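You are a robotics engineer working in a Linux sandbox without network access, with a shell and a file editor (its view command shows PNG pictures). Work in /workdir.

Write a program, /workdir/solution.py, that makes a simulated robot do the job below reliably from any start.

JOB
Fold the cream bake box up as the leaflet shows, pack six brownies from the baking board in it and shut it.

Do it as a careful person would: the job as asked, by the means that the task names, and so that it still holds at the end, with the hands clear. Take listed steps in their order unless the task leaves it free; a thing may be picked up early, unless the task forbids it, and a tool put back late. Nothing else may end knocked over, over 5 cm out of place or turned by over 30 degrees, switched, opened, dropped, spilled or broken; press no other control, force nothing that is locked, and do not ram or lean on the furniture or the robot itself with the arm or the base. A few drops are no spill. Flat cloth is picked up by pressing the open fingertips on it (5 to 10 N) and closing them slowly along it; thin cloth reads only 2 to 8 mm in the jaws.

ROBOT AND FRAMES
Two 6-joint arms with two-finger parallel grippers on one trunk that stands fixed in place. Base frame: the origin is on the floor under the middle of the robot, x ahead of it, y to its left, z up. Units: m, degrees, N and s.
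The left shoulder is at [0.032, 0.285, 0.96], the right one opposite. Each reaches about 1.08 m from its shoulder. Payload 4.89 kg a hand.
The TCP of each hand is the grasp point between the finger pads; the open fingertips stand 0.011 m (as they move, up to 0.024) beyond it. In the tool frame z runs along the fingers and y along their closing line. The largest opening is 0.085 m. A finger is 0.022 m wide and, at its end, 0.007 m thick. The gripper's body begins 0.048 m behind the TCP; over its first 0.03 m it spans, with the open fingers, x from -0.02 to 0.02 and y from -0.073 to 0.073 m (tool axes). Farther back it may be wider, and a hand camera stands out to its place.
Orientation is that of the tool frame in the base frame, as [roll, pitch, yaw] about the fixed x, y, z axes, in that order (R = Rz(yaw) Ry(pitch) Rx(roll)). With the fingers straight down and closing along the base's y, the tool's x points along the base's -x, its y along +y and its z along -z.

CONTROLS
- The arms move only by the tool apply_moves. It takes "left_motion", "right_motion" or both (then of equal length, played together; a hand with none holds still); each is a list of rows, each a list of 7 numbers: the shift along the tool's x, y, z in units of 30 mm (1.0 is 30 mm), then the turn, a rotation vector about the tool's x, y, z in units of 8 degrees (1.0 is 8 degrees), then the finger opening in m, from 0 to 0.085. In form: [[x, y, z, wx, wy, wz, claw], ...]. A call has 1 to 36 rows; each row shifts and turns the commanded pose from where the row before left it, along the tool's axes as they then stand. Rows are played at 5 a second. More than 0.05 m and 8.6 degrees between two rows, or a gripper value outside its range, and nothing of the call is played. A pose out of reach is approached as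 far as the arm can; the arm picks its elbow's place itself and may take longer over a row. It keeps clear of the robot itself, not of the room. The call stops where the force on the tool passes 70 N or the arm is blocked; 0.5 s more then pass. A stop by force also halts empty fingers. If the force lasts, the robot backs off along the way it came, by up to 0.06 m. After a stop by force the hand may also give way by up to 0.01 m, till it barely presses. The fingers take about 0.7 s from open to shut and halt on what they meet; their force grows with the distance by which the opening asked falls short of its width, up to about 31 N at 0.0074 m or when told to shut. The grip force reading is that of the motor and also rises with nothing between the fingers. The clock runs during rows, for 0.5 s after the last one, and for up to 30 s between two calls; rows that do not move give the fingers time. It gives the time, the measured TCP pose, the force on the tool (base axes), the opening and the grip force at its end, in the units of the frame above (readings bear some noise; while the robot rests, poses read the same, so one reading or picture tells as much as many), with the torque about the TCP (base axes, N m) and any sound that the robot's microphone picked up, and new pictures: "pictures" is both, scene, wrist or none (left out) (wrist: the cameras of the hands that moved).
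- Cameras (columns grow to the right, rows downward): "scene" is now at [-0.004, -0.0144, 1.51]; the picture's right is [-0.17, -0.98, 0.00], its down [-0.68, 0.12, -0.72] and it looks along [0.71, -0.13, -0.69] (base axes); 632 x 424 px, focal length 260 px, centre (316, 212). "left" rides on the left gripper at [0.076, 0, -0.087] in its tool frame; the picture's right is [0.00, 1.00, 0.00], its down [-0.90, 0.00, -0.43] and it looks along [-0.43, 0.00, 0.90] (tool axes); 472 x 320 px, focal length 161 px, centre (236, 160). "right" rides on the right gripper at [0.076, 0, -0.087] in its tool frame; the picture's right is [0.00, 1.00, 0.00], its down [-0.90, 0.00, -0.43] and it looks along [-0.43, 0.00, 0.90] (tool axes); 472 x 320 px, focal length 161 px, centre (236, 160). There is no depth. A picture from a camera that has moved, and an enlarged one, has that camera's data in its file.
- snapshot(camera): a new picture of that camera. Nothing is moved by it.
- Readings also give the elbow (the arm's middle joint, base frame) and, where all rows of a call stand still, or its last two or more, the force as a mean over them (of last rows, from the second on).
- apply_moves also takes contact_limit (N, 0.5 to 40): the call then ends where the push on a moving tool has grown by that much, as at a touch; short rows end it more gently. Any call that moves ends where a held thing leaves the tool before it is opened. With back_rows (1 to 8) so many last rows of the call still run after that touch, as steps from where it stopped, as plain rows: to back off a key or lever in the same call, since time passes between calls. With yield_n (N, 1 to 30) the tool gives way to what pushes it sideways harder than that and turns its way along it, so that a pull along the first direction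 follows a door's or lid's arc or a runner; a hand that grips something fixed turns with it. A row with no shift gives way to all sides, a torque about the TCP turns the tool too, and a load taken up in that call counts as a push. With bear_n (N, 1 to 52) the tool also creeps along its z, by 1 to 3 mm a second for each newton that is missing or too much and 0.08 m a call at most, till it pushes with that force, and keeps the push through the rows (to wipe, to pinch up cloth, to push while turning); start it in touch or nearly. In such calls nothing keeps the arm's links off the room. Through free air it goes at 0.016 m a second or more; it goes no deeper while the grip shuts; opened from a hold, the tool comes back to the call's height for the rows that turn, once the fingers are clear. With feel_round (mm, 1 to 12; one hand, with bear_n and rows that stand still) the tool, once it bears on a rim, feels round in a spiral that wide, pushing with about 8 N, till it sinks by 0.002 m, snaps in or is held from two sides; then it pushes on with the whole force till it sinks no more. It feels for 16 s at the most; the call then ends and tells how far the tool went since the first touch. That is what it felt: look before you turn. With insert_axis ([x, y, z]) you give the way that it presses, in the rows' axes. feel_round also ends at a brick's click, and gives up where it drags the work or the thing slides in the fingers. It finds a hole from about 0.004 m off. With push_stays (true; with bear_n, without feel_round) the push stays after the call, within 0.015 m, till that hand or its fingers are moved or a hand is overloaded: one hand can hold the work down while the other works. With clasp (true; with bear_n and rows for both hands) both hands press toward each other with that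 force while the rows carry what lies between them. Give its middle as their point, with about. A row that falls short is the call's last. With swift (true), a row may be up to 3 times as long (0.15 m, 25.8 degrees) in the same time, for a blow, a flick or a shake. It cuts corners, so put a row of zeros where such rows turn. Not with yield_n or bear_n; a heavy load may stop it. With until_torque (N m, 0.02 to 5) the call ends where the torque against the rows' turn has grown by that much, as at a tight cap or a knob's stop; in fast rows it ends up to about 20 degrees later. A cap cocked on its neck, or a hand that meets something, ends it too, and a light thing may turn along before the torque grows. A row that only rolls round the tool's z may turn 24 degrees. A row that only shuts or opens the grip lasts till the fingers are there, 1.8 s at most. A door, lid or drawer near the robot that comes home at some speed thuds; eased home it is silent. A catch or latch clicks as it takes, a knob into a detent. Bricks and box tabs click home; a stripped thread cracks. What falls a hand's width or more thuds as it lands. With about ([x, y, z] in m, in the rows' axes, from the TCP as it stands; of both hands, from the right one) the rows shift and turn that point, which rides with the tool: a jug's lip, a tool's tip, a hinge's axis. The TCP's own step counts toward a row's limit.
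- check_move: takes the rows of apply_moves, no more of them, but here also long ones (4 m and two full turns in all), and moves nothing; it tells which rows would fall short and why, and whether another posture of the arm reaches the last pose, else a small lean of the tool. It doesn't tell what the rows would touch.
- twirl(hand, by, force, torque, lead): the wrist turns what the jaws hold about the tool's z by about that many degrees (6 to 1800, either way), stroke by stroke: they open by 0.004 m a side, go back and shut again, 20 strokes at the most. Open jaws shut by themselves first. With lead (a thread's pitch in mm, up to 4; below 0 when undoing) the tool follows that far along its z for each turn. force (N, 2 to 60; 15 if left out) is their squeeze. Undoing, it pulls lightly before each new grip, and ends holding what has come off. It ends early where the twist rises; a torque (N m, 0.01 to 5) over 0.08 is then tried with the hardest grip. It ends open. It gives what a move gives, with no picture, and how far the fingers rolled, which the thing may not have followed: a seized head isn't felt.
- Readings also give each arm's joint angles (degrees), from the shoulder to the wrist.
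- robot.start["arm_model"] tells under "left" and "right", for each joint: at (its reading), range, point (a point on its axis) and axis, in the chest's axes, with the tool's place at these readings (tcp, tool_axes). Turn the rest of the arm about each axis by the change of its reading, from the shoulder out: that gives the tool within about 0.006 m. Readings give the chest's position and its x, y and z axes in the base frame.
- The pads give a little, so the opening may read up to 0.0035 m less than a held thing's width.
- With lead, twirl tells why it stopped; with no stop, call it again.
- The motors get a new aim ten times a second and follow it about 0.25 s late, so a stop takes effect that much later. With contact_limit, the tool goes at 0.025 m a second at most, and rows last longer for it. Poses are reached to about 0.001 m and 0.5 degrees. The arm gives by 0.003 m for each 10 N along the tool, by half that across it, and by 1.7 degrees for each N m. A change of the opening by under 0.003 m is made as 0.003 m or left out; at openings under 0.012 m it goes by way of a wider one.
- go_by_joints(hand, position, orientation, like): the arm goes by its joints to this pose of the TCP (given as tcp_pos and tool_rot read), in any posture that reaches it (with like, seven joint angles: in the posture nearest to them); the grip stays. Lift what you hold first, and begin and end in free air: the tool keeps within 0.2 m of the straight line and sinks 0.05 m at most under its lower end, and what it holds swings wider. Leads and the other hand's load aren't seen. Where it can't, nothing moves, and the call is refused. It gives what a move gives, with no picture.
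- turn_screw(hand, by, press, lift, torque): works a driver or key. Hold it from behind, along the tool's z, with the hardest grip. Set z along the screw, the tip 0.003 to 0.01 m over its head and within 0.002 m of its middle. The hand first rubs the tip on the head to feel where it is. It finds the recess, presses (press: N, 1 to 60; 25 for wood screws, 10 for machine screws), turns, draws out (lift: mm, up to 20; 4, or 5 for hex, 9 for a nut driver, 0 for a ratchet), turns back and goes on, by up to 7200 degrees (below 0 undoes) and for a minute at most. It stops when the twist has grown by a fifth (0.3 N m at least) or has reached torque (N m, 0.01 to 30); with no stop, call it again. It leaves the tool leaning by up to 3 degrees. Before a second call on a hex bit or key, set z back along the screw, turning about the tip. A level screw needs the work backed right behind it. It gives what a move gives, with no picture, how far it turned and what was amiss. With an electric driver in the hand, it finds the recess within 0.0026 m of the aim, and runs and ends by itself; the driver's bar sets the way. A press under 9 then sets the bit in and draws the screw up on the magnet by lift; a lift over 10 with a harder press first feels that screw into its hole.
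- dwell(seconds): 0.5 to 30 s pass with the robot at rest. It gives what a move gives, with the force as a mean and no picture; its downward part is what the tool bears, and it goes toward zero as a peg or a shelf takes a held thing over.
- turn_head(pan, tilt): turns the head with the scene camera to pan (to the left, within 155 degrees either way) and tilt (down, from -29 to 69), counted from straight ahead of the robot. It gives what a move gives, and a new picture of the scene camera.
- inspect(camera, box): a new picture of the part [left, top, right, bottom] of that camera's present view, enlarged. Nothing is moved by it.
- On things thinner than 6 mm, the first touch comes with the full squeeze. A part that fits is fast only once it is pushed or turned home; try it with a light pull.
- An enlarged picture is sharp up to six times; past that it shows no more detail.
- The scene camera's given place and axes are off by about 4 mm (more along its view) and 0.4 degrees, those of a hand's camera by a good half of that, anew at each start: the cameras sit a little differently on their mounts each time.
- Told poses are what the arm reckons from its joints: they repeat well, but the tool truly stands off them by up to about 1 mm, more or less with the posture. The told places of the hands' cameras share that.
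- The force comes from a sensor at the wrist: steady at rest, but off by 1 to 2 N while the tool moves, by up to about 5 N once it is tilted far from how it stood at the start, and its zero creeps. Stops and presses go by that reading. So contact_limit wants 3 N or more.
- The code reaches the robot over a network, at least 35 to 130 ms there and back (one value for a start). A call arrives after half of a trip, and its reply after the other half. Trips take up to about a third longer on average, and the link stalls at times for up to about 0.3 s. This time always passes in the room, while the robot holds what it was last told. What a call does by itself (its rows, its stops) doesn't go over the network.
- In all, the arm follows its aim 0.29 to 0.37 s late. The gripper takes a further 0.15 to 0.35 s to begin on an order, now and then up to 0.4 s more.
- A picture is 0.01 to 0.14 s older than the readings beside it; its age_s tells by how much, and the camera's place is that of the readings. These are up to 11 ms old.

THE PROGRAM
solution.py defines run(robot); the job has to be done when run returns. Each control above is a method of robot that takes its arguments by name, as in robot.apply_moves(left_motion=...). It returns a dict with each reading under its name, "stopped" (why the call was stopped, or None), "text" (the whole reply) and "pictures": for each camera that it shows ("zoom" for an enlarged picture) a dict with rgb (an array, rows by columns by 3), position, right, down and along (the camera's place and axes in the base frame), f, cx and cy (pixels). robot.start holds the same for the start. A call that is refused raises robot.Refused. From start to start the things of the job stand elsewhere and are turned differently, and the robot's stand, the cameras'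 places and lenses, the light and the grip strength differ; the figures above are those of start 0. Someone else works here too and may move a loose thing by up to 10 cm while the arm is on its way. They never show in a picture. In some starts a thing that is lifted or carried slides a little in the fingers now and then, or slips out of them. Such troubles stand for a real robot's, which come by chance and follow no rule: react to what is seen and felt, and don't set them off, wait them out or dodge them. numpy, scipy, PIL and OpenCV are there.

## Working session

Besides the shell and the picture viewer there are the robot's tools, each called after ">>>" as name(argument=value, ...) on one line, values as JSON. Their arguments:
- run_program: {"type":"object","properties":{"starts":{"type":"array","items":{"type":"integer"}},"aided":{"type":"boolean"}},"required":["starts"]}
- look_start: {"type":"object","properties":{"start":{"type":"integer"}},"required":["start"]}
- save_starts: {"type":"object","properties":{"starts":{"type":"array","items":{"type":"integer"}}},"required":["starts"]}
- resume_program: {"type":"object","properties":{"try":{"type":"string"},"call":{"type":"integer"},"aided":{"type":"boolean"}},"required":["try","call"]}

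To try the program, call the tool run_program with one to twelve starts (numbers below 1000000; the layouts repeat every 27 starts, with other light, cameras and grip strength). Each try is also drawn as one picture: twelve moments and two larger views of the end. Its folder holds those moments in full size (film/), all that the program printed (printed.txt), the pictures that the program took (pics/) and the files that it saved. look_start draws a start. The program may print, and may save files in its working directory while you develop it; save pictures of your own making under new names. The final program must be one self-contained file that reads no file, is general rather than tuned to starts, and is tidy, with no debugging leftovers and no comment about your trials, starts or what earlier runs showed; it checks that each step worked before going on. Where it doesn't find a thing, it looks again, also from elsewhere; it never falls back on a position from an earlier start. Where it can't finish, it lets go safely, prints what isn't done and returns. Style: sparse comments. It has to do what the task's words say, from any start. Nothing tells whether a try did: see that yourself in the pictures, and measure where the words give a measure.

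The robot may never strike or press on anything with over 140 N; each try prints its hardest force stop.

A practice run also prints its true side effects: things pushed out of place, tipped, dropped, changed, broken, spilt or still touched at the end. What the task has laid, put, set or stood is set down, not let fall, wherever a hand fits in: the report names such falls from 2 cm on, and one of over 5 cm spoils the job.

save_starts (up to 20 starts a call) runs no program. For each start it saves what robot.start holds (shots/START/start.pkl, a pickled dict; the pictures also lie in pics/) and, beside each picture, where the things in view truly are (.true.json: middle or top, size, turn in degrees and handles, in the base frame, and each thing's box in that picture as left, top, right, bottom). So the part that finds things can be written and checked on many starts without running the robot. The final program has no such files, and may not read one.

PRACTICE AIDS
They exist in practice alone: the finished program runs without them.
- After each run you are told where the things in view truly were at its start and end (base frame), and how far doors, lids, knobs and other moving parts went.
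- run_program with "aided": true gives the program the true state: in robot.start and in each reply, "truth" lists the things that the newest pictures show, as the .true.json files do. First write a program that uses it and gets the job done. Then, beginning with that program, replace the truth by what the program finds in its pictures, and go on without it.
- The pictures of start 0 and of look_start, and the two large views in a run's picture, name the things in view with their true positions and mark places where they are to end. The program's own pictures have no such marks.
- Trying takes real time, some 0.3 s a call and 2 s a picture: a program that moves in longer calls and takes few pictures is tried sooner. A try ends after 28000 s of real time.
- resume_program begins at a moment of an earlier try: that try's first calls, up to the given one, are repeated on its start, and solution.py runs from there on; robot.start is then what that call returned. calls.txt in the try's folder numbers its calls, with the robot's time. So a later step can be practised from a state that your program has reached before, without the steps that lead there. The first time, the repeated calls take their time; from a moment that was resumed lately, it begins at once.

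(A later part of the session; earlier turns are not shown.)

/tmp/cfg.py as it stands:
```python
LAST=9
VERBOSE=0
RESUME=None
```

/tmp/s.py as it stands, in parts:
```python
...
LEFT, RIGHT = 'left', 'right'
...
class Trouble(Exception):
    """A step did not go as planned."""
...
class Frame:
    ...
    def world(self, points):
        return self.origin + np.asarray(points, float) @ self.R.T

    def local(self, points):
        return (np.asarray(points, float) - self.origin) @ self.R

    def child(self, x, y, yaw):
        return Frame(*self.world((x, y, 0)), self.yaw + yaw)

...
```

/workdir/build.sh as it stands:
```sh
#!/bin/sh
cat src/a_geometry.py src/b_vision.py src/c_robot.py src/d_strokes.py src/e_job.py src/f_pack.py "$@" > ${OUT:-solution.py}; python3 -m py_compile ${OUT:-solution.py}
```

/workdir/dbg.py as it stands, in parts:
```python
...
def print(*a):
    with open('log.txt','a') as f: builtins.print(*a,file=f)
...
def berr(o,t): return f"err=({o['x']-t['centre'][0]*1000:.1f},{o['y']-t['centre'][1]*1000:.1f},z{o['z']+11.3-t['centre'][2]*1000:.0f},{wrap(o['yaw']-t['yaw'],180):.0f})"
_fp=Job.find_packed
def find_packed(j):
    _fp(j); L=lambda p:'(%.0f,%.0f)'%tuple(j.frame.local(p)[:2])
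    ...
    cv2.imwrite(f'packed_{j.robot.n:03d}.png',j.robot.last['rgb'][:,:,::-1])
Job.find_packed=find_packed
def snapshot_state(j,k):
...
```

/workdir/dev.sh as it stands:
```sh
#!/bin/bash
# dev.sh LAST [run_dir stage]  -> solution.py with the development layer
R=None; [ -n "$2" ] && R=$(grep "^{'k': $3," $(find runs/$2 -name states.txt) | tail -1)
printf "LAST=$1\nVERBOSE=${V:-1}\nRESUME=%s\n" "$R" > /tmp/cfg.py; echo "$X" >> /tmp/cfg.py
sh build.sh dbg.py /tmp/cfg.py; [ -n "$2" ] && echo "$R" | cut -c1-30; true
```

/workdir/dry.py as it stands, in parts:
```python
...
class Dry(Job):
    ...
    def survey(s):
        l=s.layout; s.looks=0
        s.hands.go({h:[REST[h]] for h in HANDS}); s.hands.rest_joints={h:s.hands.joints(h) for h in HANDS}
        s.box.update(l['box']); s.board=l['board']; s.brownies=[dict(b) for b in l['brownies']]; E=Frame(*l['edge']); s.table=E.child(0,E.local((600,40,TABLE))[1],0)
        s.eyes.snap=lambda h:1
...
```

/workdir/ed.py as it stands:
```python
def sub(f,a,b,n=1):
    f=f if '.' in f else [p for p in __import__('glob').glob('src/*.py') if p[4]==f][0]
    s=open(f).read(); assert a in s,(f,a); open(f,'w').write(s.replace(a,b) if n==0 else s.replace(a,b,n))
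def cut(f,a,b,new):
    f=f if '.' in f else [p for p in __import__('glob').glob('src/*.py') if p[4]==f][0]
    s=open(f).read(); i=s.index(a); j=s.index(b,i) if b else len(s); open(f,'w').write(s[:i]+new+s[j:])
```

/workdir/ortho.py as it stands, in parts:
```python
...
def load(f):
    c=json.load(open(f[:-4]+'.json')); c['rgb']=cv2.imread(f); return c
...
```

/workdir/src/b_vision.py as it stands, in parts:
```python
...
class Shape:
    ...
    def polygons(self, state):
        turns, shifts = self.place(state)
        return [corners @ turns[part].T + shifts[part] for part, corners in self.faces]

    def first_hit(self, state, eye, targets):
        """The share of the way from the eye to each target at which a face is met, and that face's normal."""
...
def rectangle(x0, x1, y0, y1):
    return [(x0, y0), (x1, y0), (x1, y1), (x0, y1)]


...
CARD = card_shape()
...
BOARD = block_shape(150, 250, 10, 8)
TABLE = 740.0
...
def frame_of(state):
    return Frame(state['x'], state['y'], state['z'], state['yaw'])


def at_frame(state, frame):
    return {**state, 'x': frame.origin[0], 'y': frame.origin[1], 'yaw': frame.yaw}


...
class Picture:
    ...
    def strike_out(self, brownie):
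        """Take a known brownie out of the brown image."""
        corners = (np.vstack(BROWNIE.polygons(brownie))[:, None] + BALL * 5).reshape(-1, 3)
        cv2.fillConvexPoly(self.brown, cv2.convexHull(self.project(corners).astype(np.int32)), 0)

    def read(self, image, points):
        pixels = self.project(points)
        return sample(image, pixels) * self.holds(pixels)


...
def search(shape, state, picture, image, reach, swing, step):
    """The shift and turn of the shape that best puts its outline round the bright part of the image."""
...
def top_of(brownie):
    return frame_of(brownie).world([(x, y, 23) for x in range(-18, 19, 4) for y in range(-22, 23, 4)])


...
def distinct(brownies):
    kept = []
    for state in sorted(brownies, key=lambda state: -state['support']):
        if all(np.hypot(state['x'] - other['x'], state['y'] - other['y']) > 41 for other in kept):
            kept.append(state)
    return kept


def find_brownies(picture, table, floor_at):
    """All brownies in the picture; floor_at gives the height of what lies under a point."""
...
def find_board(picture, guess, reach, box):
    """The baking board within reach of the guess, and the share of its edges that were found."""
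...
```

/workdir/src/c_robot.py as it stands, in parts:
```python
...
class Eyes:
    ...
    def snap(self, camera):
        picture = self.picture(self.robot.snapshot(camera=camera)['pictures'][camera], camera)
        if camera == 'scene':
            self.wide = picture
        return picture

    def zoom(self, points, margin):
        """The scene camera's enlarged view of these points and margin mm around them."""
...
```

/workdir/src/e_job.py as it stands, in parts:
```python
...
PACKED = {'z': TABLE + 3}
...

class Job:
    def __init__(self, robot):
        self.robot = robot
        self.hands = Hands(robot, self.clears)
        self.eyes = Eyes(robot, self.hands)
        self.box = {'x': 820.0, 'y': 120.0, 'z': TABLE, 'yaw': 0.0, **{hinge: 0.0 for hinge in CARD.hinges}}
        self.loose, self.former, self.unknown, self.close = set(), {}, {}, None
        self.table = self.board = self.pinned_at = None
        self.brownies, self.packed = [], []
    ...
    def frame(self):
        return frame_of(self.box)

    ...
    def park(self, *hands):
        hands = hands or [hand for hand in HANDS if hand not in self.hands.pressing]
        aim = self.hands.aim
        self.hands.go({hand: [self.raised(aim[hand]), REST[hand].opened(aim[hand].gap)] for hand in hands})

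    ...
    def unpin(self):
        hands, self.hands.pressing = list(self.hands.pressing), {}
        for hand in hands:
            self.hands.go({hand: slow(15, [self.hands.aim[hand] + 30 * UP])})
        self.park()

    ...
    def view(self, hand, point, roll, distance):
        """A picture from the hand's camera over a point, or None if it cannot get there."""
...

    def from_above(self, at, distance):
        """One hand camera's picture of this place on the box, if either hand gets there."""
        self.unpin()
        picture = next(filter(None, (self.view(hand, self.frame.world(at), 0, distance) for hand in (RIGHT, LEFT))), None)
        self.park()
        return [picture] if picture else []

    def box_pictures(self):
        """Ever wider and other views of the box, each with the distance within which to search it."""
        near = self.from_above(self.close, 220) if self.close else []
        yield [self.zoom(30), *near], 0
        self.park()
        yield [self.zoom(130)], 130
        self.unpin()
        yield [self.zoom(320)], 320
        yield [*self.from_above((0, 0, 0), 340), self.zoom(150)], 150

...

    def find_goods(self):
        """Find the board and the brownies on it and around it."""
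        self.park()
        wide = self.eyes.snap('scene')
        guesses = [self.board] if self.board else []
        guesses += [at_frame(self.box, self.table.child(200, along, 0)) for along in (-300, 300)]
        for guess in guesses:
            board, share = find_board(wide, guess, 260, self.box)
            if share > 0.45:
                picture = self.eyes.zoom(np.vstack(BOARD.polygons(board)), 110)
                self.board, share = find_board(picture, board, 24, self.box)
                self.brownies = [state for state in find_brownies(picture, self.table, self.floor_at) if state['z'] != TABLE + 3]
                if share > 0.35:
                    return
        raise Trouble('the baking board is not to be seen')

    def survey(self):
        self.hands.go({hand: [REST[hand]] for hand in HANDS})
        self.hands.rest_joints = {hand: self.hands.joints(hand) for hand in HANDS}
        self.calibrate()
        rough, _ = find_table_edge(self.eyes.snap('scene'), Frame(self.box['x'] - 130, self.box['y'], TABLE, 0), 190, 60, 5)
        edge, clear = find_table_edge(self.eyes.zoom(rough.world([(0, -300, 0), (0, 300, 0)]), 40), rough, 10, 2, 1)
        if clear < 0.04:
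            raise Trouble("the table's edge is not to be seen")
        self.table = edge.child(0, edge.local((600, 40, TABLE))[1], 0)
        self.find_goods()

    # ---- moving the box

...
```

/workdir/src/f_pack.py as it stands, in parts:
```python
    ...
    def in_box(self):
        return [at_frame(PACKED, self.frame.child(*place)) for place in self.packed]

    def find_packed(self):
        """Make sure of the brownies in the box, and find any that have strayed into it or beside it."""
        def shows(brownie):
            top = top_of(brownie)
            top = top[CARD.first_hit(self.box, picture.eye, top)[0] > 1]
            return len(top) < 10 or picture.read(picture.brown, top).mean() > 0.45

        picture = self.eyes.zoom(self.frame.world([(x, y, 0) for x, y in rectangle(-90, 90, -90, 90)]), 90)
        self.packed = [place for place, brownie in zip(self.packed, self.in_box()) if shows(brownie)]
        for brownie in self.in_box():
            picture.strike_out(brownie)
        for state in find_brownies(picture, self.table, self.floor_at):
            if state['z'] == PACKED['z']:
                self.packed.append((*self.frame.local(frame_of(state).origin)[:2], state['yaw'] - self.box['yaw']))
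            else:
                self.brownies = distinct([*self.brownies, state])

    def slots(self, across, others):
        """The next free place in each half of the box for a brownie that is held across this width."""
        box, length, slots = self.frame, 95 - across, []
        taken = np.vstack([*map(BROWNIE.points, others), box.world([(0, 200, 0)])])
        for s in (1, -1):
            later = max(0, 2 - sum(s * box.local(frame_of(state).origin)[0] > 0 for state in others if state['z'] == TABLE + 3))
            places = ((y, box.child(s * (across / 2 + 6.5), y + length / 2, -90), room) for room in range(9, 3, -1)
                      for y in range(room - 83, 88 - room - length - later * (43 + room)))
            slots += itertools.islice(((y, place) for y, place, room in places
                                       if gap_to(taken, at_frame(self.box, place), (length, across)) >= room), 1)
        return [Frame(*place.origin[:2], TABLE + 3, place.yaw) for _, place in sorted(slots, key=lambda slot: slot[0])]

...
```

```bash
cd /workdir && cat ed.py && cat > /tmp/e.py <<'EOF'
from ed import *
sub('e', '''    def from_above(self, at, distance):
        """One hand camera's picture of this place on the box, if either hand gets there."""
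        self.unpin()
        picture = next(filter(None, (self.view(hand, self.frame.world(at), 0, distance) for hand in (RIGHT, LEFT))), None)
''', '''    def from_above(self, point, distance):
        """One hand camera's picture of this point, if either hand gets there."""
        self.unpin()
        picture = next(filter(None, (self.view(hand, point, 0, distance) for hand in (RIGHT, LEFT))), None)
''')
sub('e', "self.from_above(self.close, 220)", "self.from_above(self.frame.world(self.close), 220)")
sub('e', "self.from_above((0, 0, 0), 340)", "self.from_above(self.frame.origin, 340)")
cut('e', "    def find_goods(self):", "    def survey(self):", '''    def board_pictures(self):
        """Views of the places where the board may be, each with a guess and the distance within which to search."""
        self.park()
        wide = self.eyes.snap('scene')
        guesses = [self.board] if self.board else []
        guesses += [at_frame(self.box, self.table.child(200, along, 0)) for along in (-300, 300)]
        for guess in guesses:
            board, share = find_board(wide, guess, 260, self.box)
            if share > 0.45:
                yield self.eyes.zoom(np.vstack(BOARD.polygons(board)), 110), board, 24
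        for guess in guesses:
            yield from ((picture, guess, 200) for picture in self.from_above(frame_of(guess).origin, 340))

    def find_goods(self):
        """Find the board and the brownies on it and around it."""
        for picture, guess, reach in self.board_pictures():
            board, share = find_board(picture, guess, reach, self.box)
            if share > 0.35:
                self.board = board
                self.brownies = [state for state in find_brownies(picture, self.table, self.floor_at) if not inside(state)]
                return
        raise Trouble('the baking board is not to be seen')

''')
sub('e', '''class Job:''', '''def inside(brownie):
    return brownie['z'] == PACKED['z']


class Job:''')
cut('f', "    def find_packed(self):", "    def slots(self", '''    def find_strays(self, picture):
        """Note the brownies in this picture that are not yet known, in the box or out of it."""
        for brownie in self.in_box():
            picture.strike_out(brownie)
        found = find_brownies(picture, self.table, self.floor_at)
        self.brownies = distinct([*self.brownies, *itertools.filterfalse(inside, found)])
        for state in list(filter(inside, found))[:max(0, 6 - len(self.brownies) - len(self.packed))]:
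            self.packed.append((*self.frame.local(frame_of(state).origin)[:2], state['yaw'] - self.box['yaw']))

    def count_brownies(self):
        """Make sure of the brownies in the box and on the board, and look farther for any that are missing."""
        def shows(brownie):
            top = top_of(brownie)
            top = top[CARD.first_hit(self.box, picture.eye, top)[0] > 1]
            return len(top) < 10 or picture.read(picture.brown, top).mean() > 0.45

        def missing():
            return len(self.brownies) + len(self.packed) < 6

        self.find_goods()
        picture = self.eyes.zoom(self.frame.world([(x, y, 0) for x, y in rectangle(-90, 90, -90, 90)]), 90)
        self.packed = [place for place, brownie in zip(self.packed, self.in_box()) if shows(brownie)]
        self.find_strays(picture)
        places = np.array([self.frame.origin, frame_of(self.board).origin])
        if missing():
            self.find_strays(self.eyes.zoom(places, 260))
        for place in places:
            for picture in self.from_above(place, 300) if missing() else []:
                self.find_strays(picture)

''')
sub('f', '''            self.find_goods()
            self.find_packed()
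''', '''            self.count_brownies()
''')
sub('f', "for state in others if state['z'] == TABLE + 3))", "for state in filter(inside, others)))")
sub('dbg.py', '''_fp=Job.find_packed
def find_packed(j):''', '''_fp=Job.count_brownies
def find_packed(j):''')
sub('dbg.py', "Job.find_packed=find_packed", "Job.count_brownies=find_packed")
EOF
python3 /tmp/e.py && grep -n "find_packed\|find_goods" dry.py; python3 - <<'EOF'
import json,glob,collections
c=collections.Counter()
for f in glob.glob('/workdir/shots/*/pics/000_scene.true.json'):
    t=json.load(open(f)); t=t if isinstance(t,list) else t.get('things',t)
    c[tuple(sorted(collections.Counter(x['name'] for x in t if not x['name'].startswith('cream')).items()))]+=1
for k,v in c.items(): print(v,k)
EOF
```

```text
def sub(f,a,b,n=1):
    f=f if '.' in f else [p for p in __import__('glob').glob('src/*.py') if p[4]==f][0]
    s=open(f).read(); assert a in s,(f,a); open(f,'w').write(s.replace(a,b) if n==0 else s.replace(a,b,n))
def cut(f,a,b,new):
    f=f if '.' in f else [p for p in __import__('glob').glob('src/*.py') if p[4]==f][0]
    s=open(f).read(); i=s.index(a); j=s.index(b,i) if b else len(s); open(f,'w').write(s[:i]+new+s[j:])
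63:    def find_goods(s): s.park(); s.looks+=2
64:    def find_packed(s): pass
16 (('baking board', 1), ('brownie', 6))
11 (('brownie', 6),)
```

```bash
cd /workdir && sed -i 's/def find_packed(s): pass/def count_brownies(s): s.find_goods()/' dry.py && export OMP_NUM_THREADS=1 && timeout 500 python3 dry.py 13 2>&1 | tail -3 && V=0 bash dev.sh 9
```

```text
13 |l l r @140 l l r|r l l l r r|r r r v0|@100 l r1|@100 l l r r r l|l r|@100 l r12(-32,-53) l12(33,-52) r12(32,-0) r12(-32,-1) r12(32,52) r12(-33,51)|l r l r r l v0 t=662 looks=74 cpu=5 
```

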